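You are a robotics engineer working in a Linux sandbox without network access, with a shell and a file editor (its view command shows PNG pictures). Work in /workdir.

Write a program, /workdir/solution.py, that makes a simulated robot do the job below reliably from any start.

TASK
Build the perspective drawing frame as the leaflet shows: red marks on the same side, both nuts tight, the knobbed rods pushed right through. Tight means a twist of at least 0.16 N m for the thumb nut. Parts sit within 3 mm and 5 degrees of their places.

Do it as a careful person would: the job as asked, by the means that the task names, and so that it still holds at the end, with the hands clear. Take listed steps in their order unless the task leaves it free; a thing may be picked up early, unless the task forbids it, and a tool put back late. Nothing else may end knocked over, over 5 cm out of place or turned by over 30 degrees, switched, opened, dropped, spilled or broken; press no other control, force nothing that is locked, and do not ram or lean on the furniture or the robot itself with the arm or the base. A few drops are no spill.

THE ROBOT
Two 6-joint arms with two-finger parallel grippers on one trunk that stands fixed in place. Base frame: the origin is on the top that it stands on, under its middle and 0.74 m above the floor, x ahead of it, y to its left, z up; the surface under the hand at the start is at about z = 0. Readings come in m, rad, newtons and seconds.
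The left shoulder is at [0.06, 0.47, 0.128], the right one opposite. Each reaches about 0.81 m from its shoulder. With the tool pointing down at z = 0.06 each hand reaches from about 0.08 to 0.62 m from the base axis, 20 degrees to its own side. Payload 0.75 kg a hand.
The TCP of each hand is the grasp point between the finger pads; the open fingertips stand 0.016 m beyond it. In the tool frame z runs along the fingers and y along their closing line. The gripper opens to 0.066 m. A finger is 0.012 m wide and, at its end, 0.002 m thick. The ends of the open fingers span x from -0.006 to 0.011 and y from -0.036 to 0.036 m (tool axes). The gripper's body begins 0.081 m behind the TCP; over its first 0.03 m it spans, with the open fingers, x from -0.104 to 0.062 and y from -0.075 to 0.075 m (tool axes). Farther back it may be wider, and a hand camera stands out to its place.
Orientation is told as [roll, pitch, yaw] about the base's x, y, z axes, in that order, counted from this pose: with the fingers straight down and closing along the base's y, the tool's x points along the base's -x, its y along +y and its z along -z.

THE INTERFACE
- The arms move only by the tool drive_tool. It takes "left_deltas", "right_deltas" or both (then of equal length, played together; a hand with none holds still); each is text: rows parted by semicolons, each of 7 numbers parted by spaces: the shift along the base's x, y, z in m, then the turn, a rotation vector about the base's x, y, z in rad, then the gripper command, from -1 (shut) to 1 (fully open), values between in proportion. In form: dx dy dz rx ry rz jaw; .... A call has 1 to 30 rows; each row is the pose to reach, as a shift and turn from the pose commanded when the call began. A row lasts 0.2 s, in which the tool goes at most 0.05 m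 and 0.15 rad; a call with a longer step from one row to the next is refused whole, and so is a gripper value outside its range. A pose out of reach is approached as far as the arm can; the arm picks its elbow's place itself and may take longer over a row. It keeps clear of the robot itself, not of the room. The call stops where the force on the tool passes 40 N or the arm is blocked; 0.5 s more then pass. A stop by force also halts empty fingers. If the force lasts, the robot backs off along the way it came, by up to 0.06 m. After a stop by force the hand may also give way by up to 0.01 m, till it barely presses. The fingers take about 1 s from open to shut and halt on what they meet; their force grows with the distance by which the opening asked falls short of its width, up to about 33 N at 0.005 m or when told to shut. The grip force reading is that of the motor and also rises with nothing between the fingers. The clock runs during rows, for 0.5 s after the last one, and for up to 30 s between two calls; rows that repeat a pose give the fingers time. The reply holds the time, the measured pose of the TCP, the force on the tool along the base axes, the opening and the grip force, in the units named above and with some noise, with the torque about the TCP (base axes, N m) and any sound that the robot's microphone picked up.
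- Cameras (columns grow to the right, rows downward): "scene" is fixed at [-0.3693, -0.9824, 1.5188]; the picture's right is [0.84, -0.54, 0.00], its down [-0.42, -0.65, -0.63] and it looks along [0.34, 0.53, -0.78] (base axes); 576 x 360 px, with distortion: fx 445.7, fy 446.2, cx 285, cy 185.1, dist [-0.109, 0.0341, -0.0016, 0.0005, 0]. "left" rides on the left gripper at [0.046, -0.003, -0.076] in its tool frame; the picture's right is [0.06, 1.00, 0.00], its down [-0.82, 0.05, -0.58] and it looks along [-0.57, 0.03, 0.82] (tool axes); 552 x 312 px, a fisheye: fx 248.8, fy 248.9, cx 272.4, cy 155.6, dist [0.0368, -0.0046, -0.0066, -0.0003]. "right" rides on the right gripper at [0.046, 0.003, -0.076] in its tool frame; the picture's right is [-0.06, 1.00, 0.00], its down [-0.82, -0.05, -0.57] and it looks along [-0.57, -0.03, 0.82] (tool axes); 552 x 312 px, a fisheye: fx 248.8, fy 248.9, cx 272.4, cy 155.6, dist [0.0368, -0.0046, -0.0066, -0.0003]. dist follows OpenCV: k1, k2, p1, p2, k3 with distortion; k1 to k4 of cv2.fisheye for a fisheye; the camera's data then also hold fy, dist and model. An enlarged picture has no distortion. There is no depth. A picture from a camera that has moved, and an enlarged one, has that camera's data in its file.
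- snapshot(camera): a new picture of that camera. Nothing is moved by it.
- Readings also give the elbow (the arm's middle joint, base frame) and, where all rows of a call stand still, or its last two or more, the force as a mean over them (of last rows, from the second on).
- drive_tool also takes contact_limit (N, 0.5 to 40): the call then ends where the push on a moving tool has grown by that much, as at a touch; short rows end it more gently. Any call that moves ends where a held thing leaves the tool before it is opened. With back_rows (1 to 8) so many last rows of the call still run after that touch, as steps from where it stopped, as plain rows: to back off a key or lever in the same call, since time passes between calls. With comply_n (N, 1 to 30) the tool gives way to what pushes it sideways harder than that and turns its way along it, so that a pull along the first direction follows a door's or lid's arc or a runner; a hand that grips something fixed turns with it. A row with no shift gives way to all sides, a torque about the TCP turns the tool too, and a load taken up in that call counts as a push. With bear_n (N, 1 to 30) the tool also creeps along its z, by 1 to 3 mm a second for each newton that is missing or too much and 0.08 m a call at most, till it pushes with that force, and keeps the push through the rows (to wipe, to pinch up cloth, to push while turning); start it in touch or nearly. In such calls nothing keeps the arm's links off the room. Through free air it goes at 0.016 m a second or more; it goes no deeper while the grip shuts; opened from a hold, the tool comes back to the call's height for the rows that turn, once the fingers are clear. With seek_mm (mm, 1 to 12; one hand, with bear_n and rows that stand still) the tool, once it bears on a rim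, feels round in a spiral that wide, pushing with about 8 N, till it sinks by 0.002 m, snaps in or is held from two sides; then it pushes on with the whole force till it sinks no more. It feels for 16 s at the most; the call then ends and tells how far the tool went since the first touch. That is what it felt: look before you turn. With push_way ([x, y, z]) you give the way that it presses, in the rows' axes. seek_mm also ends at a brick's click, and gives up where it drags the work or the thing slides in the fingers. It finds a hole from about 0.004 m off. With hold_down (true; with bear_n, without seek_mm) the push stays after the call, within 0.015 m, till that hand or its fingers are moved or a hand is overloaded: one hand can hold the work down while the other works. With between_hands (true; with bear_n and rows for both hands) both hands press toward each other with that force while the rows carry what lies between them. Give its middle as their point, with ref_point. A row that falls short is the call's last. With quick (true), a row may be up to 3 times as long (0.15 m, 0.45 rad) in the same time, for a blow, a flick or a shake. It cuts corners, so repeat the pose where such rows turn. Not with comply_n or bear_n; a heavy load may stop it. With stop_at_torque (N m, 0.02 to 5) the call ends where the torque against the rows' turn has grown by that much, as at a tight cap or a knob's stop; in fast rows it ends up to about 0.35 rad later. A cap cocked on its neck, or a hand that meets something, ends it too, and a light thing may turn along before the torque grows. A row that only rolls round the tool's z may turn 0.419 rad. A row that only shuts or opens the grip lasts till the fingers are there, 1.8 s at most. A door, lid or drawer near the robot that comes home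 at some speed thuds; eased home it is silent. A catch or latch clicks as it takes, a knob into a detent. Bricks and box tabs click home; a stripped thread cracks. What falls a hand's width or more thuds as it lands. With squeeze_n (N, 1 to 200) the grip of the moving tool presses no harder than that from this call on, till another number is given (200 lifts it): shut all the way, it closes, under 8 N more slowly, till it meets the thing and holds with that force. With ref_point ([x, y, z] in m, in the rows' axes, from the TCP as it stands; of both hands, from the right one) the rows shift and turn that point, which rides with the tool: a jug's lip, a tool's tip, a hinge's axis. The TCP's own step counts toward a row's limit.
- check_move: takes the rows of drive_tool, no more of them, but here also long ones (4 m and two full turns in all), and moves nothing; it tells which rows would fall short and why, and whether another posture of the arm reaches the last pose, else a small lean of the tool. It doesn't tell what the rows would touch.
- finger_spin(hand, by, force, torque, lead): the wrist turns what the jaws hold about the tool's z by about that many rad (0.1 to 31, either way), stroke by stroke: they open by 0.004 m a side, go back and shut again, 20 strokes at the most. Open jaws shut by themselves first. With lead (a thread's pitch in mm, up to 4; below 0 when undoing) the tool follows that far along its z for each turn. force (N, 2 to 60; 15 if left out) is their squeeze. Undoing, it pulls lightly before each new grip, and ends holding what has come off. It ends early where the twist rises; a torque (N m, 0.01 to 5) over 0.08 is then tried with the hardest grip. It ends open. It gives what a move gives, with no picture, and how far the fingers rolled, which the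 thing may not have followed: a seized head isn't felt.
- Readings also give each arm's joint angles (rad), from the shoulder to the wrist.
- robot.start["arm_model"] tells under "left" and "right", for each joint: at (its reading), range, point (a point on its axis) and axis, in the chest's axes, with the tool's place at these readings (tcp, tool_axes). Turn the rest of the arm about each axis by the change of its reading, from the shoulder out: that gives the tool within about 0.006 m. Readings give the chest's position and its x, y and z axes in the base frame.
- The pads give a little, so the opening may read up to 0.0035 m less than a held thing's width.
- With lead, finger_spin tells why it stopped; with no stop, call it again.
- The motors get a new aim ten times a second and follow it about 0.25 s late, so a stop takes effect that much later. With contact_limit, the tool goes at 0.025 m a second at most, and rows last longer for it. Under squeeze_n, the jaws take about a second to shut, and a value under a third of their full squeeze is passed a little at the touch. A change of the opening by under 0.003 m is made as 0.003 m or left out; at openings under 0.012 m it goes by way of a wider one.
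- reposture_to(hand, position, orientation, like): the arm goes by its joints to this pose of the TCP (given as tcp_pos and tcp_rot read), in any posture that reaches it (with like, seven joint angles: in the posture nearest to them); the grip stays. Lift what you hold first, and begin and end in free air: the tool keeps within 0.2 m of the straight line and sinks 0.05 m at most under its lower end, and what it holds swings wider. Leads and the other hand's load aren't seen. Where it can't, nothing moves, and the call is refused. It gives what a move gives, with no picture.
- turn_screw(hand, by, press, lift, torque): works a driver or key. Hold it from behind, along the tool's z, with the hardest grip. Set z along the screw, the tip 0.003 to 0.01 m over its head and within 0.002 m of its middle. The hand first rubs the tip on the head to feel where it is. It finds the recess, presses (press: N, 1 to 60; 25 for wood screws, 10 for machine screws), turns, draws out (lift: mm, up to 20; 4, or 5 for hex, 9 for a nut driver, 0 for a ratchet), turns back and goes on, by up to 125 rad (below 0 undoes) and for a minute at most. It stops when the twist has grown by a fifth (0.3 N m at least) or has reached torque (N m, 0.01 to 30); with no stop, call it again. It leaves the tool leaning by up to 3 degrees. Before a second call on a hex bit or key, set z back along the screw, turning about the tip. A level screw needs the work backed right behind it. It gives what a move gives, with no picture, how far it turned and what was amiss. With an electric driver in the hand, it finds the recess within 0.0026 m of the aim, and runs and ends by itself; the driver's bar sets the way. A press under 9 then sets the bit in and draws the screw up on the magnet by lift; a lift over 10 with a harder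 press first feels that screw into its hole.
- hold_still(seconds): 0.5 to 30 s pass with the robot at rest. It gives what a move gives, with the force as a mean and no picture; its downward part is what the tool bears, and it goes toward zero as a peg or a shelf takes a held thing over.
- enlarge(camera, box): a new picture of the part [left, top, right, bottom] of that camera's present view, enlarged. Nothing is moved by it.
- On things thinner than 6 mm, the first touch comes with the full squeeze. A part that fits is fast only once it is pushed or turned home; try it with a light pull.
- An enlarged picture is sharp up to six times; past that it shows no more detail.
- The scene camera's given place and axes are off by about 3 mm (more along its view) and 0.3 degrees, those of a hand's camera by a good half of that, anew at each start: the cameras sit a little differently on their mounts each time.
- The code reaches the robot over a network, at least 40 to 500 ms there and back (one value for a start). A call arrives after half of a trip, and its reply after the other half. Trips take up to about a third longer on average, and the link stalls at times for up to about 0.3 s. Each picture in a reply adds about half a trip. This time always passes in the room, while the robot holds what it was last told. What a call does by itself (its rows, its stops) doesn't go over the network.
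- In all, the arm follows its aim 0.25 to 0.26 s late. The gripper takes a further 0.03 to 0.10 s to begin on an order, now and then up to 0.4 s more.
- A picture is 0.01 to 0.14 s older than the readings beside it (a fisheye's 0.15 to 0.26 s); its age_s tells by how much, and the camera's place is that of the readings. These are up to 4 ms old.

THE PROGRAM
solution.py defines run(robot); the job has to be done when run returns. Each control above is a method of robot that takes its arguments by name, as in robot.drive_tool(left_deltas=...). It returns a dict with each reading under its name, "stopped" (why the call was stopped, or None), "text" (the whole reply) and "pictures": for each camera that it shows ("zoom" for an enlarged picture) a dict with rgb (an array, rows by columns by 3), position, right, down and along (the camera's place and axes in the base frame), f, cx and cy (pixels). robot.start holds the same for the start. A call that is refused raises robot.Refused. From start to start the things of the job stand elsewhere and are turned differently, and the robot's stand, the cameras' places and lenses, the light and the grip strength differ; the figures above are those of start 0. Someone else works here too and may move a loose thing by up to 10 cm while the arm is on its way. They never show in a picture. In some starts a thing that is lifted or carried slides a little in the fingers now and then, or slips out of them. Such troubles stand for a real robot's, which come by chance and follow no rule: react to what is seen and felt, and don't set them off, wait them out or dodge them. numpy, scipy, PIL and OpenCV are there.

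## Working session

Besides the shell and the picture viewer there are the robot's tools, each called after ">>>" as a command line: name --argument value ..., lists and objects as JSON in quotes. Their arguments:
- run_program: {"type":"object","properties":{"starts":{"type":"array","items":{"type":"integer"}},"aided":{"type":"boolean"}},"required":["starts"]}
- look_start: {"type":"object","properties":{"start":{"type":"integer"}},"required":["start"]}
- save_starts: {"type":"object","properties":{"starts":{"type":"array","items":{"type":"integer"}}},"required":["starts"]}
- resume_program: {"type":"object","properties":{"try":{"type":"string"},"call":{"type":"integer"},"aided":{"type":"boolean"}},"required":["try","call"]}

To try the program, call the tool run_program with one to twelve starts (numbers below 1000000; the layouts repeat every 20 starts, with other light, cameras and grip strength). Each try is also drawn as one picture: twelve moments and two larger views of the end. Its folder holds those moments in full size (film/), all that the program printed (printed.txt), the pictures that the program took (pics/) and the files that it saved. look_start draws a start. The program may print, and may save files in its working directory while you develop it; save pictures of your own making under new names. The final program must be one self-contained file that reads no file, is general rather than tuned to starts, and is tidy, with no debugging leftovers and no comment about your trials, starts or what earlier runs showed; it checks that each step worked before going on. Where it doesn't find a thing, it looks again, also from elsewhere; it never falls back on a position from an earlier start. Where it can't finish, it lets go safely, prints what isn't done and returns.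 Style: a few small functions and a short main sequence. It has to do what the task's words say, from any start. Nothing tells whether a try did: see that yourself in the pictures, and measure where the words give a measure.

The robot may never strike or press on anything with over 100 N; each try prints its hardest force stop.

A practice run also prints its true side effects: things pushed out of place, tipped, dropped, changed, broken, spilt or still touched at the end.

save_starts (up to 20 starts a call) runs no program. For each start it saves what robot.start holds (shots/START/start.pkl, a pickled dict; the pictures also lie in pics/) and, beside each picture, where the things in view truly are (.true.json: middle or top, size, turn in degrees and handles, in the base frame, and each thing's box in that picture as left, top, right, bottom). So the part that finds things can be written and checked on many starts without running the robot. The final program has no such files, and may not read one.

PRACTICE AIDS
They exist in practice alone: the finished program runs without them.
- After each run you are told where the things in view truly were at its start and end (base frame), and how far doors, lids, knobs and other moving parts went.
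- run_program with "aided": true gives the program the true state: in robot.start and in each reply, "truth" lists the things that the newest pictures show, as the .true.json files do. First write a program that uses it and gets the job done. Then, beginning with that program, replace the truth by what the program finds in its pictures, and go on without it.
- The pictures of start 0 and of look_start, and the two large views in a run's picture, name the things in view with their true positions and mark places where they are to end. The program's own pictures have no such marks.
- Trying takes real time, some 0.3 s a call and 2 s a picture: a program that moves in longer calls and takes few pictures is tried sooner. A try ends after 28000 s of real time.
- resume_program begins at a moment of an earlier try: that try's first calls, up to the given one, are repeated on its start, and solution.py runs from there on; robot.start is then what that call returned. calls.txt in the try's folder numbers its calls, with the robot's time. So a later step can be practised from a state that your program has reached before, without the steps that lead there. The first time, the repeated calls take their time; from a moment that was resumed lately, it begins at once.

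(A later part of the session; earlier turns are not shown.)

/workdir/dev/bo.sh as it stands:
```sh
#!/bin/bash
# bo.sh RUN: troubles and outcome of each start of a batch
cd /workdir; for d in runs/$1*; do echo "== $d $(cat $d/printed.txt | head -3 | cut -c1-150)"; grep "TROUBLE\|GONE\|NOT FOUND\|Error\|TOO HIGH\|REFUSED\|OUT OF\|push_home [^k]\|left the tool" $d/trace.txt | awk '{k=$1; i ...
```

```bash
cd /workdir; cat src/k_build.py
```

```text
# ---------------------------------------------------------------- handling the parts

Seat = collections.namedtuple("Seat", "parent pose mouths stride play sag", defaults=[np.eye(4)])
FULL_GRIP, LIGHT_GRIP = 200, 12
IN_HAND = spread((1.5, 0.5, 1.5), (1, 2.5, 1))
SLID = spread((4, 0.5, 6), (1, 8, 1))


def reach_for(world, arm, thing, hold):
    """Bring the open fingers round the thing, looking at it on the way."""
    world.park(world.other(arm))
    arm.jaw = min(hold.width + GAPE, OPEN)
    world.travel(arm, thing.world @ hold.pose @ shift(-Z * BACK))
    world.confirm(arm, thing, (thing.world @ hold.pose)[:3, 3], 0.55)
    back = -(thing.world @ hold.pose)[:3, 2] * 0.01
    arm.settle(shift(back * 3.5) @ thing.world @ hold.pose, back)
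    world.confirm(arm, thing, (thing.world @ hold.pose)[:3, 3], 0.35)
    end = thing.world @ hold.pose
    arm.go(arm.run_up(shift(back * 3) @ end, back) + arm.line(shift(back * 3) @ end, end, 0.006))
    if np.ptp(apply(thing.world, thing.shape.skin)[:, 2]) < 0.007:
        arm.glide(shift(-Z * 0.004) @ end, 0.002, push=np.r_[-2 * Z, 0, 0, 0])


def close_on(arm, part, width, squeeze):
    """Shut the fingers, which have to meet the part at its width."""
    arm.grip(0, squeeze_n=squeeze)
    if not max(width - 0.005, 0.0015) < arm.opening < width + 0.003:
        arm.grip(width + GAPE)
        arm.glide(arm.hand.T @ shift(-Z * BACK))
        raise Trouble(f"the fingers missed the {part.name}")


def fetch(world, part, carry):
    """Grip the part."""
    arm, hold, world.in_work = carry.arm, carry.hold, part
    reach_for(world, arm, part, hold)
    off = gap(np.eye(4), inv(arm.hand.T) @ part.world @ hold.pose)
    close_on(arm, part, hold.width, FULL_GRIP)
    part.origin = (part.parent, part.T)
    part.T, part.parent, arm.held = twist(off * (1, 0, 1, 0, 1, 0)) @ inv(hold.pose), arm.hand, part
    world.belief.reset(part, in_axes(part.T, IN_HAND))


def pick_up(world, part, carry):
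    fetch(world, part, carry)
    carry.arm.glide(shift(Z * LIFT) @ carry.arm.hand.T)


def let_go(world, arm, parent, T, doubt, back=BACK):
    """Open the fingers on a part that now stands at T on the parent, and draw the hand back."""
    part = arm.held
    arm.relax()
    arm.grip(arm.opening + GAPE if arm.holding else OPEN)
    part.T, part.parent, arm.held = T, parent, None
    world.belief.reset(part, doubt)
    arm.glide(arm.hand.T @ shift(-Z * back))


def look_at_held(world, view, part, loose):
    """Correct the pose of a part in the fingers, also if it has slid or swung; tells whether it was seen."""
    T = part.T
    for doubt, degrees in [(IN_HAND * loose, 0)] + [(SLID, degrees) for degrees in (0, 14, -14, 28, -28)]:
        part.T = turn(Y * degrees * DEG) @ T
        world.belief.loosen(part, in_axes(part.T, doubt))
        least = 0.75 if degrees else 0.6
        if world.fit(view, part, least).share >= least:
            return True
    part.T = T
    world.belief.reset(part, in_axes(T, IN_HAND))
    return False


def put_down(world, arm, goal):
    """Stand the held part on a flat top."""
    part = arm.held
    world.travel(arm, shift(Z * LIFT) @ goal @ inv(part.T))
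    view = arm.picture(goal[:3, 3], 0.6)
    world.fit(view, world.named("board")[0])
    look_at_held(world, view, part, 1.0)
    end = goal @ inv(part.T)
    arm.settle(shift(Z * 0.008) @ end, Z * 0.01)
    arm.glide(shift(-Z * 0.001) @ end, 0.003, push=np.r_[-2 * Z, 0, 0, 0])
    off = gap(goal, part.world)
    if norm(off[:3]) > 0.008:
        raise Trouble(f"the {part.name} does not come down where it should")
    spot = shift(off[:3] * (1, 1, 0)) @ goal
    let_go(world, arm, None, spot, in_axes(pose(spot[:3, :3]), spread((2, 2, 0), (0, 0, 2))))


def set_aside(world, part, planned):
    """Move a loose part to where planned bodies neither touch it nor wall it in; tells whether it was moved."""
    def safe(T):
        return merged(planned).apart(part.shape, T, 0.02) > 0.016 and plan_carry(world, part, T, [T], planned=planned).cost < limit

    limit = plan_carry(world, part, part.world, [part.world]).cost + 5
    if limit == np.inf or safe(part.world):
        return False
    for spots in free_spots(world, part, [rest_of(part)], part.middle, planned):
        spots = [spot @ twin for spot in spots if safe(spot) for twin in part.kind.twins]
        carry = spots and plan_carry(world, part, part.world, spots)
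        if carry and carry.cost < limit + 1:
            pick_up(world, part, carry)
            put_down(world, carry.arm, spots[carry.goal])
            return True
    return False


# ---------------------------------------------------------------- fitting a part into its seat

PECKS = np.array([(0, 0)] * 3 + sorted(itertools.product((0, -1, 1), repeat=2), key=norm)[1:] + [(-2, 0), (2, 0), (0, -2), (0, 2)])
PRESSES = ((3, 0, 1.5), (5, 0, 2.5), (6, 3, 3.5), (6, 6, 4), (9, 6, 4), (9, 3, 4.5), (12, 0, 4.5))  # N; mm of wiggle; mm left at most


class Fitting:
    """A held part on its way into its seat, along its own z."""

    slack = 1.5 * MM

    def __init__(self, world, arm, seat, twin):
        self.world, self.arm, self.part, self.seat, self.twin = world, arm, arm.held, seat, twin
        skin = self.part.shape.skin
        self.tip, self.foot = Z * skin[:, 2].min(), skin[skin[:, 2] < skin[:, 2].min() + 1e-4]

    @property
    def goal(self):
        return self.seat.parent.world @ self.seat.pose @ self.twin

    @property
    def axis(self):
        return self.goal[:3, 2]

    @property
    def entrance(self):
        return apply(self.goal, self.tip + Z * self.seat.mouths[0])

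    @property
    def short(self):
        """How far the part has yet to go, at the point of its foot that lags most."""
        return apply(inv(self.goal) @ self.part.world, self.foot)[:, 2].max() - self.tip[2]

    def past(self, mouth):
        return self.short < mouth - self.slack

    def hand_at(self, short, aside=(0, 0)):
        return self.goal @ shift((*aside, short)) @ inv(self.part.T)

    def hand_home(self):
        return self.hand_at(0)

    def push(self, force):
        return np.r_[-force * self.axis, 0, 0, 0]

    def look(self, half_angle, loose):
        """Correct the poses of the part and its seat; tells whether both were seen."""
        eye, grip = self.arm.camera.world[:3, 3], self.arm.hand.T[:3, 3]
        view = self.arm.picture(eye + unit(self.entrance - eye) + unit(grip - eye) * (half_angle > 0.4), half_angle)
        self.world.nudged(self.seat.parent, 0.8 * self.seat.parent.built)
        marks = self.seat.parent.chain()[::-1] + [t for t in self.world.things if t.built and t.name in ("upright", "rail")]
        found = [self.world.fit(view, mark).share >= 0.6 for mark in dict.fromkeys(marks) if mark is not self.part]
        if "rod" in self.part.name and self.short > self.seat.mouths[0]:
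            look_at_held(self.world, view, self.part, loose)
            swing_to_tip(view, self.part, grip)
        return look_at_held(self.world, view, self.part, loose) and any(found)

    def line_up(self, mouth, careful):
        """Bring the part just before a mouth of its seat, and look."""
        for half_angle, loose in ((0.6, 0.3), (0.3, 0.05)) if careful else ((0.35, 0.5),):
            tip = apply(self.part.T, self.tip) * (mouth == self.seat.mouths[0])
            self.arm.settle(self.hand_at(mouth + 0.001 + 2 * self.slack), self.axis * 0.009, tip)
            self.look(half_angle, loose)

    def peck(self, mouth, aside):
        """Push at a mouth, a little aside of its middle; tells whether the part went in."""
        start, end = self.hand_at(mouth + 0.003, aside), self.hand_at(mouth - 0.005, aside)
        self.arm.go(self.arm.run_up(start, self.axis * 0.009) + self.arm.line(start, end, 0.002), self.push(0))
        return self.past(mouth - 0.0005)

    def enter(self, mouth):
        """Peck at a mouth and round it, till the part goes in."""
        for count, aside in enumerate(PECKS * self.seat.stride):
            self.line_up(mouth, careful=count % 4 == 0)
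            if self.peck(mouth, aside):
                return True
        return False

    def wiggle(self, force, radius):
        """Circle under a push, so that the part frees itself where it has caught."""
        short, turns = self.short, np.linspace(0, 1, 24)
        ring = radius * np.minimum(4 * turns, 1)[:, None] * np.column_stack([f(4.5 * math.pi * turns) for f in (np.cos, np.sin)])
        self.arm.go([self.arm.joints_for(self.hand_at(short, aside)) for aside in [*ring, ring[-1] / 2, (0, 0)]], self.push(force))

    def press_home(self):
        """Push the part in, freeing it where it catches; tells whether it is seen to be home."""
        for force, radius, left in PRESSES:
            if not (self.past(self.seat.mouths[0]) or self.enter(self.seat.mouths[0])):
                return False
            if radius:
                self.wiggle(force - 1, radius * MM)
            self.arm.glide(self.hand_home(), 0.005, push=self.push(force))
            self.look(0.6, 1.0)
            if self.short < left * MM:
                return True
        return False

    def go_on(self):
        """Like press_home, for a part that has been gripped anew in its seat."""
        return self.press_home()

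    def finish(self):
        """Let go of the part, which is in its seat, and see that it stays."""
        let_go(self.world, self.arm, self.seat.parent, self.seat.pose @ self.seat.sag, self.seat.play)
        self.world.confirm(self.arm, self.part, self.entrance, 0.6)

    def back_out(self):
        """Draw the part out of its seat."""
        self.arm.relax()
        self.arm.glide(shift(self.axis * max(self.seat.mouths[0] + HOVER - self.short, 0)) @ self.arm.hand.T, push=self.push(0))


class Planting(Fitting):
    """A plain rod on its way into its loose hole. Slid down along one wall, it stays upright enough for the rail to catch it."""

    def hand_home(self):
        return shift(3 * MM * self.seat.parent.world[:3, 1]) @ self.hand_at(0)


class Threading(Fitting):
    """A knobbed rod on its way through the uprights. It goes by feel, as a level push could slide the board."""

    slack = 3.5 * MM

    def look(self, half_angle, loose):
        return super().look(half_angle, 0.03 if self.past(self.seat.mouths[0]) else loose)

    def approach(self, short):
        if self.short > short + 2 * self.slack:
            self.arm.glide(self.hand_at(short))
            self.look(0.6, 1.0)

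    def peck(self, mouth, aside):
        start = self.hand_at(mouth + 2 * self.slack, aside)
        self.arm.go(self.arm.run_up(start, self.axis * 0.009), self.push(0))
        return self.arm.feel(start, self.hand_at(mouth - 3 * self.slack, aside))

    def press_home(self):
        for mouth in self.seat.mouths:
            if not self.past(mouth):
                self.approach(mouth + HOVER)
                if not self.enter(mouth):
                    return False
        self.approach(0.02)
        self.arm.feel(self.arm.hand.T, self.hand_at(-self.slack))
        self.look(0.6, 1.0)
        return self.short < 2 * self.slack

    def go_on(self):
        """The rod is set level first, as it would bind in its hole."""
        self.arm.glide(self.hand_at(self.short), 0.002)
        return self.press_home()


WRIST_ROLL, PITCH, THREAD, NUT_GAPE = 2.8, 1 * MM, 6.8 * MM, 50 * MM
TIGHT, WRIST_FRICTION, MARGIN = 0.16, 0.12, 0.06


class Screwing(Fitting):
    """A thumb nut on its way down its stud."""

    height, stud_end = THREAD, 0

    def peck(self, mouth, aside):
        """The nut is on if the hand sinks deeper than it did on the stud's end."""
        super().peck(mouth, aside)
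        level = arm_frames(self.arm.side, self.arm.hand.q)[0][2, 3]
        self.stud_end = max(self.stud_end, level)
        note('   nut level %.1f below %.1f' % (level * 1e3, (self.stud_end - level) * 1e3))
        return level < self.stud_end - 1.3 * MM

    def press_home(self):
        mouth = self.seat.mouths[0]
        self.line_up(mouth, careful=False)
        self.peck(mouth, (0, 4.5 * MM))
        return self.enter(mouth)

    def go_on(self):
        self.height = norm(self.part.origin[1][:3, 3] - self.seat.pose[:3, 3])
        return True

    def leave(self, back):
        let_go(self.world, self.arm, self.seat.parent, self.seat.pose @ shift(Z * self.height), self.seat.play, back)

    def grip_anew(self, roll, squeeze):
        """Let go, roll the wrist and grip the nut again."""
        arm, nut = self.arm, self.part
        self.leave(0.02)
        arm.jaw = NUT_GAPE
        arm.roll(roll)
        self.world.confirm(arm, nut, nut.middle, 0.4)
        heading = turn(Z * (yaw_of(inv(nut.world) @ arm.hand.T) - math.pi))
        arm.settle(nut.world @ at(0, 0, 20.5) @ heading @ pose(DOWN), self.axis * 0.012)
        close_on(arm, nut, 24 * MM, squeeze)
        nut.origin, arm.held = (nut.parent, nut.T), nut
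        nut.attach(arm.hand)
        arm.follow(arm.line(arm.hand.T, shift(-Z * PITCH) @ arm.hand.T, 0.008), self.push(1))

    def tighten(self):
        """Turn on in small steps till the twist is ample or the knurl starts to slip; tells whether the nut is tight."""
        arm, felt, narrowest = self.arm, [0, 0, 0], self.arm.opening
        while len(felt) < 45 and felt[-3] < TIGHT + WRIST_FRICTION + MARGIN and arm.opening < narrowest + 0.45 * MM:
            if arm.roll(0.035):
                break
            felt, narrowest = sorted(felt + [arm.twist]), min(narrowest, arm.opening)
            note('      tw %.2f' % arm.twist, 'q6 %.1f' % (arm.hand.q[5] / DEG), arm.reply.get('sound'), arm.opening)
        return felt[-3] > TIGHT + WRIST_FRICTION

    def finish(self):
        """Spin the nut down with a light grip, and tighten it with the full one on the same flats of its knurl."""
        arm = self.arm
        arm.grip(0, squeeze_n=LIGHT_GRIP)
        for _ in range(14):
            first = arm.rolled
            seated = arm.roll(WRIST_ROLL - first, 0.25, stop_at_torque=0.05)
            self.height = max(self.height - (arm.rolled - first) / (2 * math.pi) * PITCH, 0)
            note('   stroke', f1(self.off), 'op', arm.opening, 'tw %.2f' % arm.twist, 'height %.1f' % (self.height * 1e3), seated)
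            if seated:
                self.grip_anew(-math.pi * (arm.rolled > 0.5), FULL_GRIP)
                if self.tighten():
                    note('TIGHT', 'TOO HIGH' if self.height > 2.5 * MM else '')
                    self.height = 0
                    return self.leave(BACK)
            self.grip_anew(-WRIST_ROLL - arm.rolled, LIGHT_GRIP)
        self.leave(BACK)
        raise Trouble("a nut does not get tight")


FITTINGS = {"rod": Planting, "knobbed rod": Threading, "nut": Screwing}


# ---------------------------------------------------------------- building

def seat_poses(part, seat):
    return seat.parent.world @ seat.pose @ part.kind.twins


def fitting_holds(name):
    """The holds with which a part can be built in: a nut has to turn with the wrist."""
    return [hold for hold in KINDS[name].holds if name != "nut" or hold.pose[2, 2] < -0.999]


def held_plan(world, arm, goals, depth):
    """How the part can be brought to one of the goal poses as it is held."""
    return plan_carry(world, arm.held, None, goals, depth, [arm], [Hold(inv(arm.held.T), arm.opening + 0.002, 0)])


def fit_in(world, arm, seat):
    """Put the held part into the seat."""
    part, carry = arm.held, held_plan(world, arm, seat_poses(arm.held, seat), seat.mouths[0])
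    if carry.arm is None:
        raise Trouble(f"the {part.name} cannot be brought to its seat as it is held")
    fitting = FITTINGS.get(part.name, Fitting)(world, arm, seat, part.kind.twins[carry.goal])
    if part.name == "nut":
        fitting.twin = turn(Z * (SIDE[arm.side] * arm.joints_for(fitting.hand_at(0))[5] + WRIST_ROLL)) @ fitting.twin
    world.travel(arm, fitting.hand_at(seat.mouths[0] + HOVER))
    try:
        if not fitting.look(0.6, 1.0):
            raise Trouble(f"the {part.name} or its seat cannot be seen")
        if not fitting.press_home():
            raise Trouble(f"the {part.name} does not go into its seat")
    except Trouble:
        if arm.holding:
            fitting.back_out()
        elif fitting.past(seat.mouths[0]):
            part.origin = (seat.parent, seat.pose @ shift(Z * fitting.short * (fitting.axis[2] < 0.5)))
        raise
    fitting.finish()


def push_home(world, part, seat, halfway=None):
    """Take a new grip on a part that is on its way into its seat, and finish."""
    short = norm(part.T[:3, 3] - seat.pose[:3, 3])
    carry = plan_carry(world, part, part.world, seat_poses(part, seat)[:1], short, ways=fitting_holds(part.name))
    if carry.arm is None:
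        raise Trouble(f"the {part.name} cannot be gripped to push it home")
    fetch(world, part, carry)
    world.belief.reset(part, in_axes(part.T, IN_HAND / 10))
    arm, fitting = carry.arm, FITTINGS.get(part.name, Fitting)(world, carry.arm, seat, np.eye(4))
    with contextlib.suppress(Trouble):
        if fitting.go_on():
            return fitting.finish()
    if arm.holding and halfway:
        fitting.seat = halfway
        arm.glide(fitting.hand_at(0), push=fitting.push(0))
        fitting.finish()
    elif arm.holding:
        let_go(world, arm, seat.parent, inv(seat.parent.world) @ part.world, spread(2, 1))
    raise Trouble(f"the {part.name} cannot be pushed home")


def best_carry(world, parts, seat, ways):
    plans = [(plan_carry(world, part, part.world, seat_poses(part, seat), seat.mouths[0], ways=ways), part) for part in parts]
    return min(plans, key=lambda plan: plan[0].cost)


def leave_at(world, arm, parent, T):
    """Leave the held part at this pose on the parent: in a hole of the stand, or resting on a top."""
    if parent and parent.name == "stand":
        fit_in(world, arm, Seat(parent, T, [30 * MM - apply(T, arm.held.shape.skin)[:, 2].min()], 1 * MM, spread(0.5, 2)))
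    else:
        put_down(world, arm, parent.world @ T if parent else T)


def take_one(world, parts, seats, ways):
    """Pick up the part that is best placed for one of the seats; if none is, move one to a better place first."""
    for _ in range(4):
        for seat in seats:
            carry, part = best_carry(world, parts, seat, ways)
            if carry.arm:
                pick_up(world, part, carry)
                return carry.arm
        relays = [(plan_relay(world, part, seat_poses(part, seats[0]), seats[0].mouths[0], ways), part) for part in parts]
        relay, part = min(relays, key=lambda plan: plan[0].cost)
        if not relay.carry:
            break
        pick_up(world, part, relay.carry)
        leave_at(world, relay.carry.arm, relay.parent, relay.pose)
    raise Trouble(f"no way is found to bring a {parts[0].name} to its seat")


def install(world, name, *seats):
    """Build in one part of this name, from whatever state an earlier attempt has left. A second seat lies halfway in."""
    parts, home = [part for part in world.named(name) if not part.built], seats[0]
    part, seat = next((part for part in parts if part.parent is home.parent), None), None
    if part is None:
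        arm = next((arm for arm in world.arms if arm.held), None) or take_one(world, parts, seats, fitting_holds(name))
        part = arm.held
        seat = next((seat for seat in seats if held_plan(world, arm, seat_poses(part, seat), seat.mouths[0]).arm), home)
        fit_in(world, arm, seat)
    if seat is not home:
        push_home(world, part, *seats)
    part.seat = home


def steps(world):
    """The leaflet's steps: the name of a part, its seat, and a seat halfway in for a part that may need a new grip there."""
    board, rail, post = (world.named(name)[0] for name in ("board", "rail", "post"))
    in_one_hole = in_axes(at(0, 0, -99), spread((0.4, 0.4, 3), (2, 0.7, 0))), at(0, 0, 99) @ turn(Y * 5 * DEG) @ at(0, 0, -99)
    for x in (91, -91):
        yield "upright", Seat(board, at(x, 65, 37), [24 * MM], 0.6 * MM, spread((0.4, 0.4, 0.2), (0.4, 0.4, 1.5)))
    for x in (40, 0, -40):
        yield "rod", Seat(board, at(x, 75, 13), [24 * MM], 1.5 * MM, spread(0.3, (2.5, 2.5, 0)))
    yield "rail", Seat(board, at(0, 69, 157), [24 * MM], 1.5 * MM, spread(0.4, 1))
    for x in (91, -91):
        yield "nut", Seat(rail, at(x, -4, 16), [8.5 * MM], 1.3 * MM, spread((0.4, 0.4, 1), (0.5, 0.5, 0)))
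    for z in (77, 117):
        yield ("knobbed rod", Seat(board, at(-110, 65, 0) @ lying(z), [212 * MM, 30 * MM], 1.6 * MM, spread((0.4, 0.4, 3), (0.2, 0.2, 0))),
               Seat(board, at(-8, 65, 0) @ lying(z), [110 * MM], 1.6 * MM, *in_one_hole))
    yield "post", Seat(board, at(0, -75, 25), [14 * MM], 0.6 * MM, spread(0.4, 1))
    yield "peep sight", Seat(post, at(0, 0, 31.8), [16 * MM], 0.6 * MM, spread(0.4, 1))
```

>>> run_program --starts '[324,325,328,329,330,331,333,336,338,339]' --aided true

```text
start 324: the program ran to its end; ended at 1591 s after 824 calls; force stops 0; side effects: none; picture: runs/035_start324/film.png
truly, at the start (base frame, m): weighted base board middle [0.226, 0.078, 0.019], turned -28.0 degrees; drilled upright middle [0.293, 0.442, 0.09], turned -55.0 degrees; drilled upright middle [0.33, 0.389, 0.09], turned -55.0 degrees; plain grid rod middle [0.232, 0.403, 0.085], turned -55.0 degrees; plain grid rod middle [0.258, 0.366, 0.085], turned -55.0 degrees; plain grid rod middle [0.283, 0.329, 0.085], turned -55.0 degrees; sight post middle [0.444, 0.126, 0.031], turned -110.0 degrees; peep sight middle [0.312, 0.291, 0.043], turned -55.0 degrees; knobbed grid rod middle [0.31, -0.225, 0.02], turned 175.0 degrees; knobbed grid rod middle [0.36, -0.229, 0.02], turned 175.0 degrees; head rail middle [0.186, -0.225, 0.008], turned -108.0 degrees; thumb nut middle [0.454, -0.097, 0.009], turned -21.0 degrees; thumb nut middle [0.519, -0.143, 0.009], turned -116.0 degrees; notched rest middle [0.335, -0.224, 0.012], turned -95.0 degrees; leaflet middle [0.586, 0.153, 0.133], turned -89.0 degrees; drilled stand middle [0.304, 0.365, 0.015], turned -55.0 degrees
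truly, at the end (base frame, m): weighted base board middle [0.223, 0.02, 0.019], turned -84.0 degrees; drilled upright middle [0.297, -0.064, 0.097], turned -85.0 degrees; drilled upright middle [0.279, 0.116, 0.097], turned -86.0 degrees; plain grid rod middle [0.302, -0.013, 0.092], turned -86.0 degrees; plain grid rod middle [0.298, 0.027, 0.092], turned -82.0 degrees; plain grid rod middle [0.294, 0.067, 0.092], turned -86.0 degrees; sight post middle [0.148, 0.012, 0.042], turned 96.0 degrees; peep sight middle [0.148, 0.013, 0.085], turned -84.0 degrees; knobbed grid rod middle [0.289, 0.021, 0.116], turned -175.0 degrees; knobbed grid rod middle [0.289, 0.021, 0.076], turned -175.0 degrees; head rail middle [0.292, 0.026, 0.165], turned -84.0 degrees; thumb nut middle [0.279, 0.116, 0.182], turned -65.0 degrees; thumb nut middle [0.297, -0.064, 0.181], turned -104.0 degrees; drilled stand middle [0.304, 0.365, 0.015], turned -55.0 degrees; notched rest middle [0.334, -0.224, 0.012], turned -95.0 degrees

start 325: the program ran to its end; ended at 1461 s after 698 calls; force stops 0; side effects: none; picture: runs/035_start325/film.png
truly, at the start (base frame, m): weighted base board middle [0.342, 0.003, 0.019], turned -91.0 degrees; drilled upright middle [0.354, 0.362, 0.09], turned -98.0 degrees; drilled upright middle [0.345, 0.297, 0.09], turned -98.0 degrees; plain grid rod middle [0.283, 0.375, 0.085], turned -98.0 degrees; plain grid rod middle [0.277, 0.33, 0.085], turned -98.0 degrees; plain grid rod middle [0.271, 0.286, 0.085], turned -98.0 degrees; sight post middle [0.212, 0.254, 0.031], turned 94.0 degrees; peep sight middle [0.266, 0.238, 0.043], turned -98.0 degrees; knobbed grid rod middle [0.325, -0.323, 0.02], turned 171.0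 degrees; knobbed grid rod middle [0.374, -0.33, 0.02], turned 171.0 degrees; head rail middle [0.169, -0.274, 0.008], turned -75.0 degrees; thumb nut middle [0.372, -0.174, 0.009], turned 70.0 degrees; thumb nut middle [0.456, -0.153, 0.009], turned 141.0 degrees; drilled stand middle [0.31, 0.297, 0.015], turned -98.0 degrees; notched rest middle [0.35, -0.323, 0.012], turned -98.0 degrees; leaflet middle [0.656, 0.005, 0.133], turned -90.0 degrees
truly, at the end (base frame, m): weighted base board middle [0.217, 0.023, 0.019], turned -88.0 degrees; drilled upright middle [0.285, -0.066, 0.097], turned -90.0 degrees; drilled upright middle [0.278, 0.115, 0.097], turned -89.0 degrees; plain grid rod middle [0.293, -0.014, 0.092], turned 141.0 degrees; plain grid rod middle [0.292, 0.025, 0.092], turned -88.0 degrees; plain grid rod middle [0.29, 0.065, 0.092], turned -51.0 degrees; sight post middle [0.141, 0.021, 0.042], turned -88.0 degrees; peep sight middle [0.141, 0.021, 0.085], turned -87.0 degrees; knobbed grid rod middle [0.282, 0.019, 0.116], turned 178.0 degrees; knobbed grid rod middle [0.282, 0.02, 0.076], turned 178.0 degrees; head rail middle [0.285, 0.025, 0.165], turned -88.0 degrees; thumb nut middle [0.285, -0.066, 0.181], turned 131.0 degrees; thumb nut middle [0.278, 0.115, 0.182], turned 171.0 degrees; drilled stand middle [0.309, 0.297, 0.015], turned -98.0 degrees; notched rest middle [0.35, -0.323, 0.012], turned -98.0 degrees

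start 328: the program ran to its end; ended at 1706 s after 772 calls; force stops 0; side effects: none; picture: runs/035_start328/film.png
truly, at the start (base frame, m): weighted base board middle [0.371, -0.044, 0.019], turned 10.0 degrees; drilled upright middle [0.404, 0.27, 0.09], turned -91.0 degrees; drilled upright middle [0.403, 0.205, 0.09], turned -91.0 degrees; plain grid rod middle [0.332, 0.274, 0.085], turned -91.0 degrees; plain grid rod middle [0.332, 0.229, 0.085], turned -91.0 degrees; plain grid rod middle [0.331, 0.184, 0.085], turned -91.0 degrees; sight post middle [0.182, 0.154, 0.031], turned -60.0 degrees; peep sight middle [0.332, 0.136, 0.043], turned -91.0 degrees; knobbed grid rod middle [0.315, -0.37, 0.02], turned 176.0 degrees; knobbed grid rod middle [0.365, -0.373, 0.02], turned 176.0 degrees; head rail middle [0.219, -0.334, 0.008], turned -79.0 degrees; thumb nut middle [0.477, -0.239, 0.009], turned -95.0 degrees; thumb nut middle [0.605, -0.367, 0.009], turned -73.0 degrees; drilled stand middle [0.368, 0.2, 0.015], turned -91.0 degrees; notched rest middle [0.34, -0.368, 0.012], turned -93.0 degrees; leaflet middle [0.651, -0.052, 0.133], turned -91.0 degrees
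truly, at the end (base frame, m): weighted base board middle [0.206, 0.0, 0.019], turned -67.0 degrees; drilled upright middle [0.302, -0.058, 0.097], turned -68.0 degrees; drilled upright middle [0.23, 0.109, 0.097], turned -69.0 degrees; plain grid rod middle [0.291, -0.007, 0.092], turned -67.0 degrees; plain grid rod middle [0.275, 0.029, 0.092], turned -69.0 degrees; plain grid rod middle [0.259, 0.066, 0.092], turned -67.0 degrees; sight post middle [0.137, -0.029, 0.042], turned 114.0 degrees; peep sight middle [0.137, -0.03, 0.085], turned -66.0 degrees; knobbed grid rod middle [0.268, 0.021, 0.076], turned -157.0 degrees; knobbed grid rod middle [0.268, 0.021, 0.116], turned -157.0 degrees; head rail middle [0.269, 0.026, 0.165], turned -67.0 degrees; thumb nut middle [0.302, -0.058, 0.181], turned -42.0 degrees; thumb nut middle [0.23, 0.109, 0.181], turned -127.0 degrees; notched rest middle [0.339, -0.368, 0.012], turned -93.0 degrees; drilled stand middle [0.367, 0.201, 0.015], turned -91.0 degrees

start 329: the program ran to its end; ended at 1395 s after 654 calls; force stops 0; side effects: none; picture: runs/035_start329/film.png
truly, at the start (base frame, m): weighted base board middle [0.308, 0.022, 0.019], turned -98.0 degrees; drilled upright middle [0.42, 0.358, 0.09], turned -107.0 degrees; drilled upright middle [0.401, 0.296, 0.09], turned -107.0 degrees; plain grid rod middle [0.352, 0.382, 0.085], turned -107.0 degrees; plain grid rod middle [0.339, 0.339, 0.085], turned -107.0 degrees; plain grid rod middle [0.326, 0.295, 0.085], turned -107.0 degrees; sight post middle [0.145, 0.29, 0.031], turned -136.0 degrees; peep sight middle [0.314, 0.249, 0.043], turned -107.0 degrees; knobbed grid rod middle [0.29, -0.267, 0.02], turned 174.0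 degrees; knobbed grid rod middle [0.34, -0.272, 0.02], turned 174.0 degrees; head rail middle [0.102, -0.236, 0.008], turned -101.0 degrees; thumb nut middle [0.42, -0.163, 0.009], turned 69.0 degrees; thumb nut middle [0.51, -0.153, 0.009], turned 147.0 degrees; drilled stand middle [0.366, 0.301, 0.015], turned -107.0 degrees; notched rest middle [0.315, -0.266, 0.012], turned -96.0 degrees; leaflet middle [0.592, 0.096, 0.133], turned -87.0 degrees
truly, at the end (base frame, m): weighted base board middle [0.207, 0.034, 0.019], turned -87.0 degrees; drilled upright middle [0.277, -0.054, 0.097], turned -89.0 degrees; drilled upright middle [0.267, 0.128, 0.097], turned -89.0 degrees; plain grid rod middle [0.284, -0.002, 0.092], turned -90.0 degrees; plain grid rod middle [0.282, 0.038, 0.092], turned -90.0 degrees; plain grid rod middle [0.28, 0.077, 0.092], turned -86.0 degrees; sight post middle [0.132, 0.03, 0.042], turned 93.0 degrees; peep sight middle [0.132, 0.03, 0.085], turned -87.0 degrees; knobbed grid rod middle [0.273, 0.032, 0.116], turned -177.0 degrees; knobbed grid rod middle [0.273, 0.032, 0.076], turned -177.0 degrees; head rail middle [0.276, 0.037, 0.165], turned -87.0 degrees; thumb nut middle [0.277, -0.054, 0.181], turned 137.0 degrees; thumb nut middle [0.267, 0.128, 0.181], turned -25.0 degrees; notched rest middle [0.314, -0.266, 0.012], turned -96.0 degrees; drilled stand middle [0.365, 0.301, 0.015], turned -107.0 degrees

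start 330: the program ran to its end; ended at 1665 s after 712 calls; force stops 0; side effects: none; picture: runs/035_start330/film.png
truly, at the start (base frame, m): weighted base board middle [0.252, 0.072, 0.019], turned 21.0 degrees; drilled upright middle [0.288, 0.39, 0.09], turned -120.0 degrees; drilled upright middle [0.255, 0.334, 0.09], turned -120.0 degrees; plain grid rod middle [0.232, 0.425, 0.085], turned -127.0 degrees; plain grid rod middle [0.205, 0.39, 0.085], turned -120.0 degrees; plain grid rod middle [0.182, 0.351, 0.085], turned -120.0 degrees; sight post middle [0.383, 0.476, 0.031], turned -2.0 degrees; peep sight middle [0.16, 0.308, 0.043], turned -120.0 degrees; knobbed grid rod middle [0.384, -0.234, 0.02], turned 165.0 degrees; knobbed grid rod middle [0.432, -0.247, 0.02], turned 165.0 degrees; head rail middle [0.163, -0.239, 0.008], turned 49.0 degrees; thumb nut middle [0.451, 0.078, 0.009], turned 93.0 degrees; thumb nut middle [0.504, -0.227, 0.009], turned -98.0 degrees; drilled stand middle [0.223, 0.347, 0.015], turned -120.0 degrees; notched rest middle [0.409, -0.238, 0.012], turned -105.0 degrees; leaflet middle [0.615, 0.1, 0.133], turned -91.0 degrees
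truly, at the end (base frame, m): weighted base board middle [0.216, 0.018, 0.019], turned -84.0 degrees; drilled upright middle [0.291, -0.065, 0.097], turned -86.0 degrees; drilled upright middle [0.271, 0.116, 0.097], turned -86.0 degrees; plain grid rod middle [0.295, -0.013, 0.092], turned -38.0 degrees; plain grid rod middle [0.291, 0.027, 0.092], turned 47.0 degrees; plain grid rod middle [0.286, 0.067, 0.092], turned -81.0 degrees; sight post middle [0.141, 0.01, 0.042], turned 96.0 degrees; peep sight middle [0.141, 0.01, 0.085], turned 96.0 degrees; knobbed grid rod middle [0.281, 0.02, 0.116], turned -174.0 degrees; knobbed grid rod middle [0.281, 0.02, 0.076], turned -174.0 degrees; head rail middle [0.285, 0.026, 0.165], turned -83.0 degrees; thumb nut middle [0.271, 0.116, 0.181], turned -27.0 degrees; thumb nut middle [0.291, -0.065, 0.181], turned -57.0 degrees; drilled stand middle [0.222, 0.348, 0.015], turned -121.0 degrees; notched rest middle [0.407, -0.237, 0.012], turned -106.0 degrees

start 331: the program ran to its end; ended at 1516 s after 648 calls; force stops 0; side effects: none; picture: runs/035_start331/film.png
truly, at the start (base frame, m): weighted base board middle [0.238, 0.032, 0.019], turned -104.0 degrees; drilled upright middle [0.316, 0.365, 0.09], turned -89.0 degrees; drilled upright middle [0.318, 0.3, 0.09], turned -89.0 degrees; plain grid rod middle [0.244, 0.366, 0.085], turned -89.0 degrees; plain grid rod middle [0.245, 0.321, 0.085], turned -89.0 degrees; plain grid rod middle [0.246, 0.276, 0.085], turned -89.0 degrees; sight post middle [0.245, 0.43, 0.031], turned 161.0 degrees; peep sight middle [0.249, 0.228, 0.043], turned -89.0 degrees; knobbed grid rod middle [0.339, -0.29, 0.02], turned -179.0 degrees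; knobbed grid rod middle [0.389, -0.289, 0.02], turned -179.0 degrees; head rail middle [0.189, -0.325, 0.008], turned 104.0 degrees; thumb nut middle [0.418, -0.053, 0.009], turned 118.0 degrees; thumb nut middle [0.469, -0.167, 0.009], turned -167.0 degrees; drilled stand middle [0.283, 0.294, 0.015], turned -89.0 degrees; leaflet middle [0.56, 0.119, 0.133], turned -91.0 degrees; notched rest middle [0.364, -0.286, 0.012], turned -88.0 degrees
truly, at the end (base frame, m): weighted base board middle [0.213, 0.04, 0.019], turned -93.0 degrees; drilled upright middle [0.273, -0.055, 0.097], turned -94.0 degrees; drilled upright middle [0.282, 0.127, 0.097], turned -95.0 degrees; plain grid rod middle [0.285, -0.005, 0.092], turned -93.0 degrees; plain grid rod middle [0.288, 0.036, 0.092], turned -91.0 degrees; plain grid rod middle [0.289, 0.076, 0.092], turned -91.0 degrees; sight post middle [0.138, 0.044, 0.042], turned 87.0 degrees; peep sight middle [0.138, 0.044, 0.085], turned 87.0 degrees; knobbed grid rod middle [0.277, 0.031, 0.076], turned 177.0 degrees; knobbed grid rod middle [0.278, 0.031, 0.116], turned 177.0 degrees; head rail middle [0.281, 0.036, 0.165], turned -93.0 degrees; thumb nut middle [0.282, 0.127, 0.181], turned -76.0 degrees; thumb nut middle [0.273, -0.055, 0.181], turned -116.0 degrees; drilled stand middle [0.282, 0.295, 0.015], turned -89.0 degrees; notched rest middle [0.363, -0.286, 0.012], turned -89.0 degrees

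start 333: the program ran to its end; ended at 1478 s after 702 calls; force stops 1, the hardest at 40 N; side effects: none; picture: runs/035_start333/film.png
truly, at the start (base frame, m): weighted base board middle [0.27, 0.011, 0.019], turned 172.0 degrees; drilled upright middle [0.336, 0.346, 0.09], turned -108.0 degrees; drilled upright middle [0.316, 0.284, 0.09], turned -108.0 degrees; plain grid rod middle [0.268, 0.371, 0.085], turned -108.0 degrees; plain grid rod middle [0.254, 0.328, 0.085], turned -108.0 degrees; plain grid rod middle [0.241, 0.285, 0.085], turned -108.0 degrees; sight post middle [0.402, 0.378, 0.031], turned 137.0 degrees; peep sight middle [0.228, 0.238, 0.043], turned -108.0 degrees; knobbed grid rod middle [0.292, -0.264, 0.02], turned 178.0 degrees; knobbed grid rod middle [0.342, -0.265, 0.02], turned 178.0 degrees; head rail middle [0.122, -0.273, 0.008], turned 22.0 degrees; thumb nut middle [0.381, -0.138, 0.009], turned -91.0 degrees; thumb nut middle [0.436, -0.232, 0.009], turned 177.0 degrees; notched rest middle [0.317, -0.262, 0.012], turned -92.0 degrees; leaflet middle [0.555, 0.032, 0.133], turned -83.0 degrees; drilled stand middle [0.281, 0.29, 0.015], turned -108.0 degrees
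truly, at the end (base frame, m): weighted base board middle [0.214, 0.011, 0.019], turned -88.0 degrees; drilled upright middle [0.281, -0.078, 0.097], turned -89.0 degrees; drilled upright middle [0.276, 0.104, 0.097], turned -90.0 degrees; plain grid rod middle [0.29, -0.026, 0.092], turned 142.0 degrees; plain grid rod middle [0.287, 0.054, 0.092], turned -83.0 degrees; plain grid rod middle [0.289, 0.014, 0.092], turned -92.0 degrees; sight post middle [0.138, 0.01, 0.042], turned -88.0 degrees; peep sight middle [0.138, 0.01, 0.085], turned -89.0 degrees; knobbed grid rod middle [0.279, 0.008, 0.116], turned 179.0 degrees; knobbed grid rod middle [0.279, 0.008, 0.076], turned 179.0 degrees; head rail middle [0.282, 0.013, 0.165], turned -88.0 degrees; thumb nut middle [0.281, -0.077, 0.181], turned -73.0 degrees; thumb nut middle [0.276, 0.104, 0.182], turned 116.0 degrees; drilled stand middle [0.28, 0.291, 0.015], turned -108.0 degrees; notched rest middle [0.317, -0.262, 0.012], turned -92.0 degrees

start 336: the program ran to its end; ended at 1830 s after 779 calls; force stops 0; side effects: none; picture: runs/035_start336/film.png
truly, at the start (base frame, m): weighted base board middle [0.171, 0.011, 0.019], turned 92.0 degrees; drilled upright middle [0.417, 0.386, 0.09], turned -119.0 degrees; drilled upright middle [0.386, 0.329, 0.09], turned -119.0 degrees; plain grid rod middle [0.356, 0.423, 0.085], turned -119.0 degrees; plain grid rod middle [0.334, 0.384, 0.085], turned -119.0 degrees; plain grid rod middle [0.312, 0.344, 0.085], turned -119.0 degrees; sight post middle [0.197, 0.223, 0.031], turned 33.0 degrees; peep sight middle [0.291, 0.301, 0.043], turned -119.0 degrees; knobbed grid rod middle [0.3, -0.251, 0.02], turned 177.0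 degrees; knobbed grid rod middle [0.35, -0.253, 0.02], turned 177.0 degrees; head rail middle [0.067, -0.259, 0.008], turned -98.0 degrees; thumb nut middle [0.328, -0.053, 0.009], turned 129.0 degrees; thumb nut middle [0.494, -0.196, 0.009], turned -100.0 degrees; notched rest middle [0.325, -0.249, 0.012], turned -93.0 degrees; drilled stand middle [0.353, 0.341, 0.015], turned -119.0 degrees; leaflet middle [0.58, 0.065, 0.133], turned -86.0 degrees
truly, at the end (base frame, m): weighted base board middle [0.21, 0.05, 0.019], turned -80.0 degrees; drilled upright middle [0.291, -0.028, 0.097], turned -82.0 degrees; drilled upright middle [0.258, 0.151, 0.097], turned -82.0 degrees; plain grid rod middle [0.291, 0.024, 0.092], turned -145.0 degrees; plain grid rod middle [0.284, 0.063, 0.092], turned -77.0 degrees; plain grid rod middle [0.277, 0.103, 0.092], turned -80.0 degrees; sight post middle [0.136, 0.037, 0.042], turned -80.0 degrees; peep sight middle [0.136, 0.037, 0.085], turned -80.0 degrees; knobbed grid rod middle [0.276, 0.057, 0.116], turned -170.0 degrees; knobbed grid rod middle [0.275, 0.057, 0.076], turned -170.0 degrees; head rail middle [0.278, 0.062, 0.165], turned -80.0 degrees; thumb nut middle [0.258, 0.151, 0.181], turned 20.0 degrees; thumb nut middle [0.291, -0.028, 0.181], turned -71.0 degrees; drilled stand middle [0.352, 0.342, 0.015], turned -119.0 degrees; notched rest middle [0.324, -0.249, 0.012], turned -93.0 degrees

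start 338: the program ran to its end; ended at 1918 s after 800 calls; force stops 0; side effects: none; picture: runs/035_start338/film.png
truly, at the start (base frame, m): weighted base board middle [0.287, 0.029, 0.019], turned 103.0 degrees; drilled upright middle [0.407, 0.395, 0.09], turned -93.0 degrees; drilled upright middle [0.404, 0.331, 0.09], turned -93.0 degrees; plain grid rod middle [0.335, 0.402, 0.085], turned -93.0 degrees; plain grid rod middle [0.333, 0.357, 0.085], turned -93.0 degrees; plain grid rod middle [0.331, 0.312, 0.085], turned -93.0 degrees; sight post middle [0.511, -0.02, 0.031], turned 89.0 degrees; peep sight middle [0.331, 0.264, 0.043], turned -93.0 degrees; knobbed grid rod middle [0.344, -0.255, 0.02], turned -179.0 degrees; knobbed grid rod middle [0.394, -0.254, 0.02], turned -179.0 degrees; head rail middle [0.194, -0.277, 0.008], turned -121.0 degrees; thumb nut middle [0.459, -0.235, 0.009], turned 69.0 degrees; thumb nut middle [0.515, -0.261, 0.009], turned -139.0 degrees; notched rest middle [0.369, -0.252, 0.012], turned -88.0 degrees; drilled stand middle [0.369, 0.327, 0.015], turned -93.0 degrees; leaflet middle [0.652, 0.067, 0.133], turned -90.0 degrees
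truly, at the end (base frame, m): weighted base board middle [0.214, 0.03, 0.019], turned -88.0 degrees; drilled upright middle [0.282, -0.059, 0.097], turned -89.0 degrees; drilled upright middle [0.276, 0.123, 0.097], turned -90.0 degrees; plain grid rod middle [0.287, 0.072, 0.092], turned -27.0 degrees; plain grid rod middle [0.288, 0.032, 0.092], turned -87.0 degrees; plain grid rod middle [0.29, -0.008, 0.092], turned -88.0 degrees; sight post middle [0.138, 0.028, 0.042], turned 91.0 degrees; peep sight middle [0.138, 0.028, 0.085], turned -89.0 degrees; knobbed grid rod middle [0.279, 0.026, 0.076], turned -178.0 degrees; knobbed grid rod middle [0.279, 0.027, 0.116], turned -178.0 degrees; head rail middle [0.282, 0.032, 0.165], turned -88.0 degrees; thumb nut middle [0.276, 0.123, 0.181], turned -31.0 degrees; thumb nut middle [0.282, -0.059, 0.181], turned 47.0 degrees; drilled stand middle [0.367, 0.328, 0.015], turned -93.0 degrees; notched rest middle [0.369, -0.252, 0.012], turned -89.0 degrees

start 339: the program ran to its end; ended at 1550 s after 684 calls; force stops 0; side effects: none; picture: runs/035_start339/film.png
truly, at the start (base frame, m): weighted base board middle [0.384, -0.003, 0.019], turned -173.0 degrees; drilled upright middle [0.411, 0.327, 0.09], turned -85.0 degrees; drilled upright middle [0.416, 0.262, 0.09], turned -85.0 degrees; plain grid rod middle [0.339, 0.324, 0.085], turned -85.0 degrees; plain grid rod middle [0.342, 0.279, 0.085], turned -85.0 degrees; plain grid rod middle [0.346, 0.234, 0.085], turned -85.0 degrees; sight post middle [0.36, 0.414, 0.011], turned 66.0 degrees; peep sight middle [0.352, 0.187, 0.043], turned -85.0 degrees; knobbed grid rod middle [0.414, -0.329, 0.02], turned -178.0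 degrees; knobbed grid rod middle [0.464, -0.326, 0.02], turned -178.0 degrees; head rail middle [0.285, -0.263, 0.008], turned 76.0 degrees; thumb nut middle [0.49, -0.154, 0.009], turned -156.0 degrees; thumb nut middle [0.521, -0.327, 0.009], turned -156.0 degrees; drilled stand middle [0.381, 0.254, 0.015], turned -85.0 degrees; notched rest middle [0.439, -0.324, 0.012], turned -87.0 degrees; leaflet middle [0.645, -0.018, 0.133], turned -91.0 degrees
truly, at the end (base frame, m): weighted base board middle [0.22, 0.002, 0.019], turned -94.0 degrees; drilled upright middle [0.279, -0.093, 0.097], turned -94.0 degrees; drilled upright middle [0.291, 0.089, 0.097], turned -96.0 degrees; plain grid rod middle [0.292, -0.043, 0.092], turned -116.0 degrees; plain grid rod middle [0.295, -0.003, 0.092], turned 41.0 degrees; plain grid rod middle [0.297, 0.037, 0.092], turned -91.0 degrees; sight post middle [0.145, 0.007, 0.042], turned -94.0 degrees; peep sight middle [0.145, 0.007, 0.085], turned -94.0 degrees; knobbed grid rod middle [0.285, -0.007, 0.076], turned 176.0 degrees; knobbed grid rod middle [0.285, -0.007, 0.116], turned 176.0 degrees; head rail middle [0.289, -0.002, 0.165], turned -94.0 degrees; thumb nut middle [0.291, 0.089, 0.181], turned 61.0 degrees; thumb nut middle [0.279, -0.093, 0.181], turned -90.0 degrees; drilled stand middle [0.38, 0.255, 0.015], turned -85.0 degrees; notched rest middle [0.439, -0.324, 0.012], turned -87.0 degrees
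```

```bash
cd /workdir; N=8 dev/bo.sh 035; cat /tmp/lean.py | head -30; cat dev/slips.py | head -30
```

```text
== runs/035_start324 
[213 500s] TROUBLE in fetch the nut is not where it was
[242 553s] stays -> nut GONE
[422 894s]    r n1 to (305.1 -63.4 194.6) miss (5.9 -2.1 0.3)(-0.0 -0.9 -0.5) F(0.7 -1.2 -2.7) op 0.0 push stopped in row 2 (
== runs/035_start325 
== runs/035_start328 
== runs/035_start329 
== runs/035_start330 
[96 305s] TROUBLE in push_board the board is not where it was
[124 362s] stays -> board GONE
[262 708s] TROUBLE in fetch the rail is not where it was
== runs/035_start331 
== runs/035_start333 
== runs/035_start336 
== runs/035_start338 
[116 378s] TROUBLE in push_board the board is not where it was
[143 430s] stays -> board GONE
[156 479s] TROUBLE in push_board the board is not where it was
[183 532s] stays -> board GONE
== runs/035_start339 
import sys,pickle,glob,re,numpy as np
for d in sorted(glob.glob('/workdir/runs/03[34]_*')):
    tr=open(d+'/trace.txt').read()
    m=re.search(r'\[(\d+) \d+s\] install ===== rail',tr)
    if not m: continue
    k0=int(m.group(1)); L=pickle.load(open(d+'/log.pkl','rb')); B=None; R={}
    for k,(n,kw,r) in enumerate(L[:k0+12]):
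        for t in r.get('truth') or []:
            if 'board' in t['name']: B=t
        for t in r.get('truth') or []:
            if 'plain' in t['name']:
                c,s=np.cos(np.radians(B['yaw'])),np.sin(np.radians(B['yaw'])); p=(np.array(t['centre'])-[*B['centre'][:2],0])*1e3; q=(c*p[0]+s*p[1],-s*p[0]+c*p[1],p[2])
                if abs(q[0])<60 and abs(q[1]-75)<10 and q[2]<95: R[round(q[0]/40)]=f"({q[0]-40*round(q[0]/40):.0f},{q[1]-75:.0f})t{t['tilt']}"
    seg=tr[m.start():]; seg=seg[:seg.index('===== nut')]
    print(d[-12:],*R.values(),'| wiggles',seg.count('wiggle'),'fails',seg.count('TROUBLE'))
import sys,pickle,glob,re,numpy as np,os
n=0
for d in sorted(glob.glob('/workdir/runs/0*')):
    if not os.path.exists(d+'/log.pkl') or d.split('/')[-1]<(sys.argv[1] if len(sys.argv)>1 else ''): continue
    try: L=pickle.load(open(d+'/log.pkl','rb'))
    except Exception: continue
    tr=open(d+'/trace.txt').read() if os.path.exists(d+'/trace.txt') else ''
    F=[(int(m.group(1)),float(m.group(2)),m.group(3)) for m in re.finditer(r'\[(\d+) (\d+)s\] fetch (\w+)',tr) if m.group(3)]
    G=[(int(m.group(1)),float(m.group(2))) for m in re.finditer(r'\[(\d+) (\d+)s\] fetch ->',tr)]; n+=len(G)
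    for k,(nm,kw,r) in enumerate(L):
        if 'left the tool' in (r.get('stopped') or '') or 'thud' in r.get('text',''):
            g=[x for x in G if x[0]<=k]; f=[x for x in F if x[0]<=k]
            s='left' if 'left_deltas' in kw else 'right'
            print(d[-12:],k,f[-1][2] if f else '?','grip#',len(g),'dt',round(r['time']-g[-1][1]) if g else '','z',r.get(s+'_tcp_pos',[0,0,0])[2],'L' if 'left the' in (r.get('stopped') or '') else '','thud' if 'thud' in r['text'] else '')
print(n,'grips')
```

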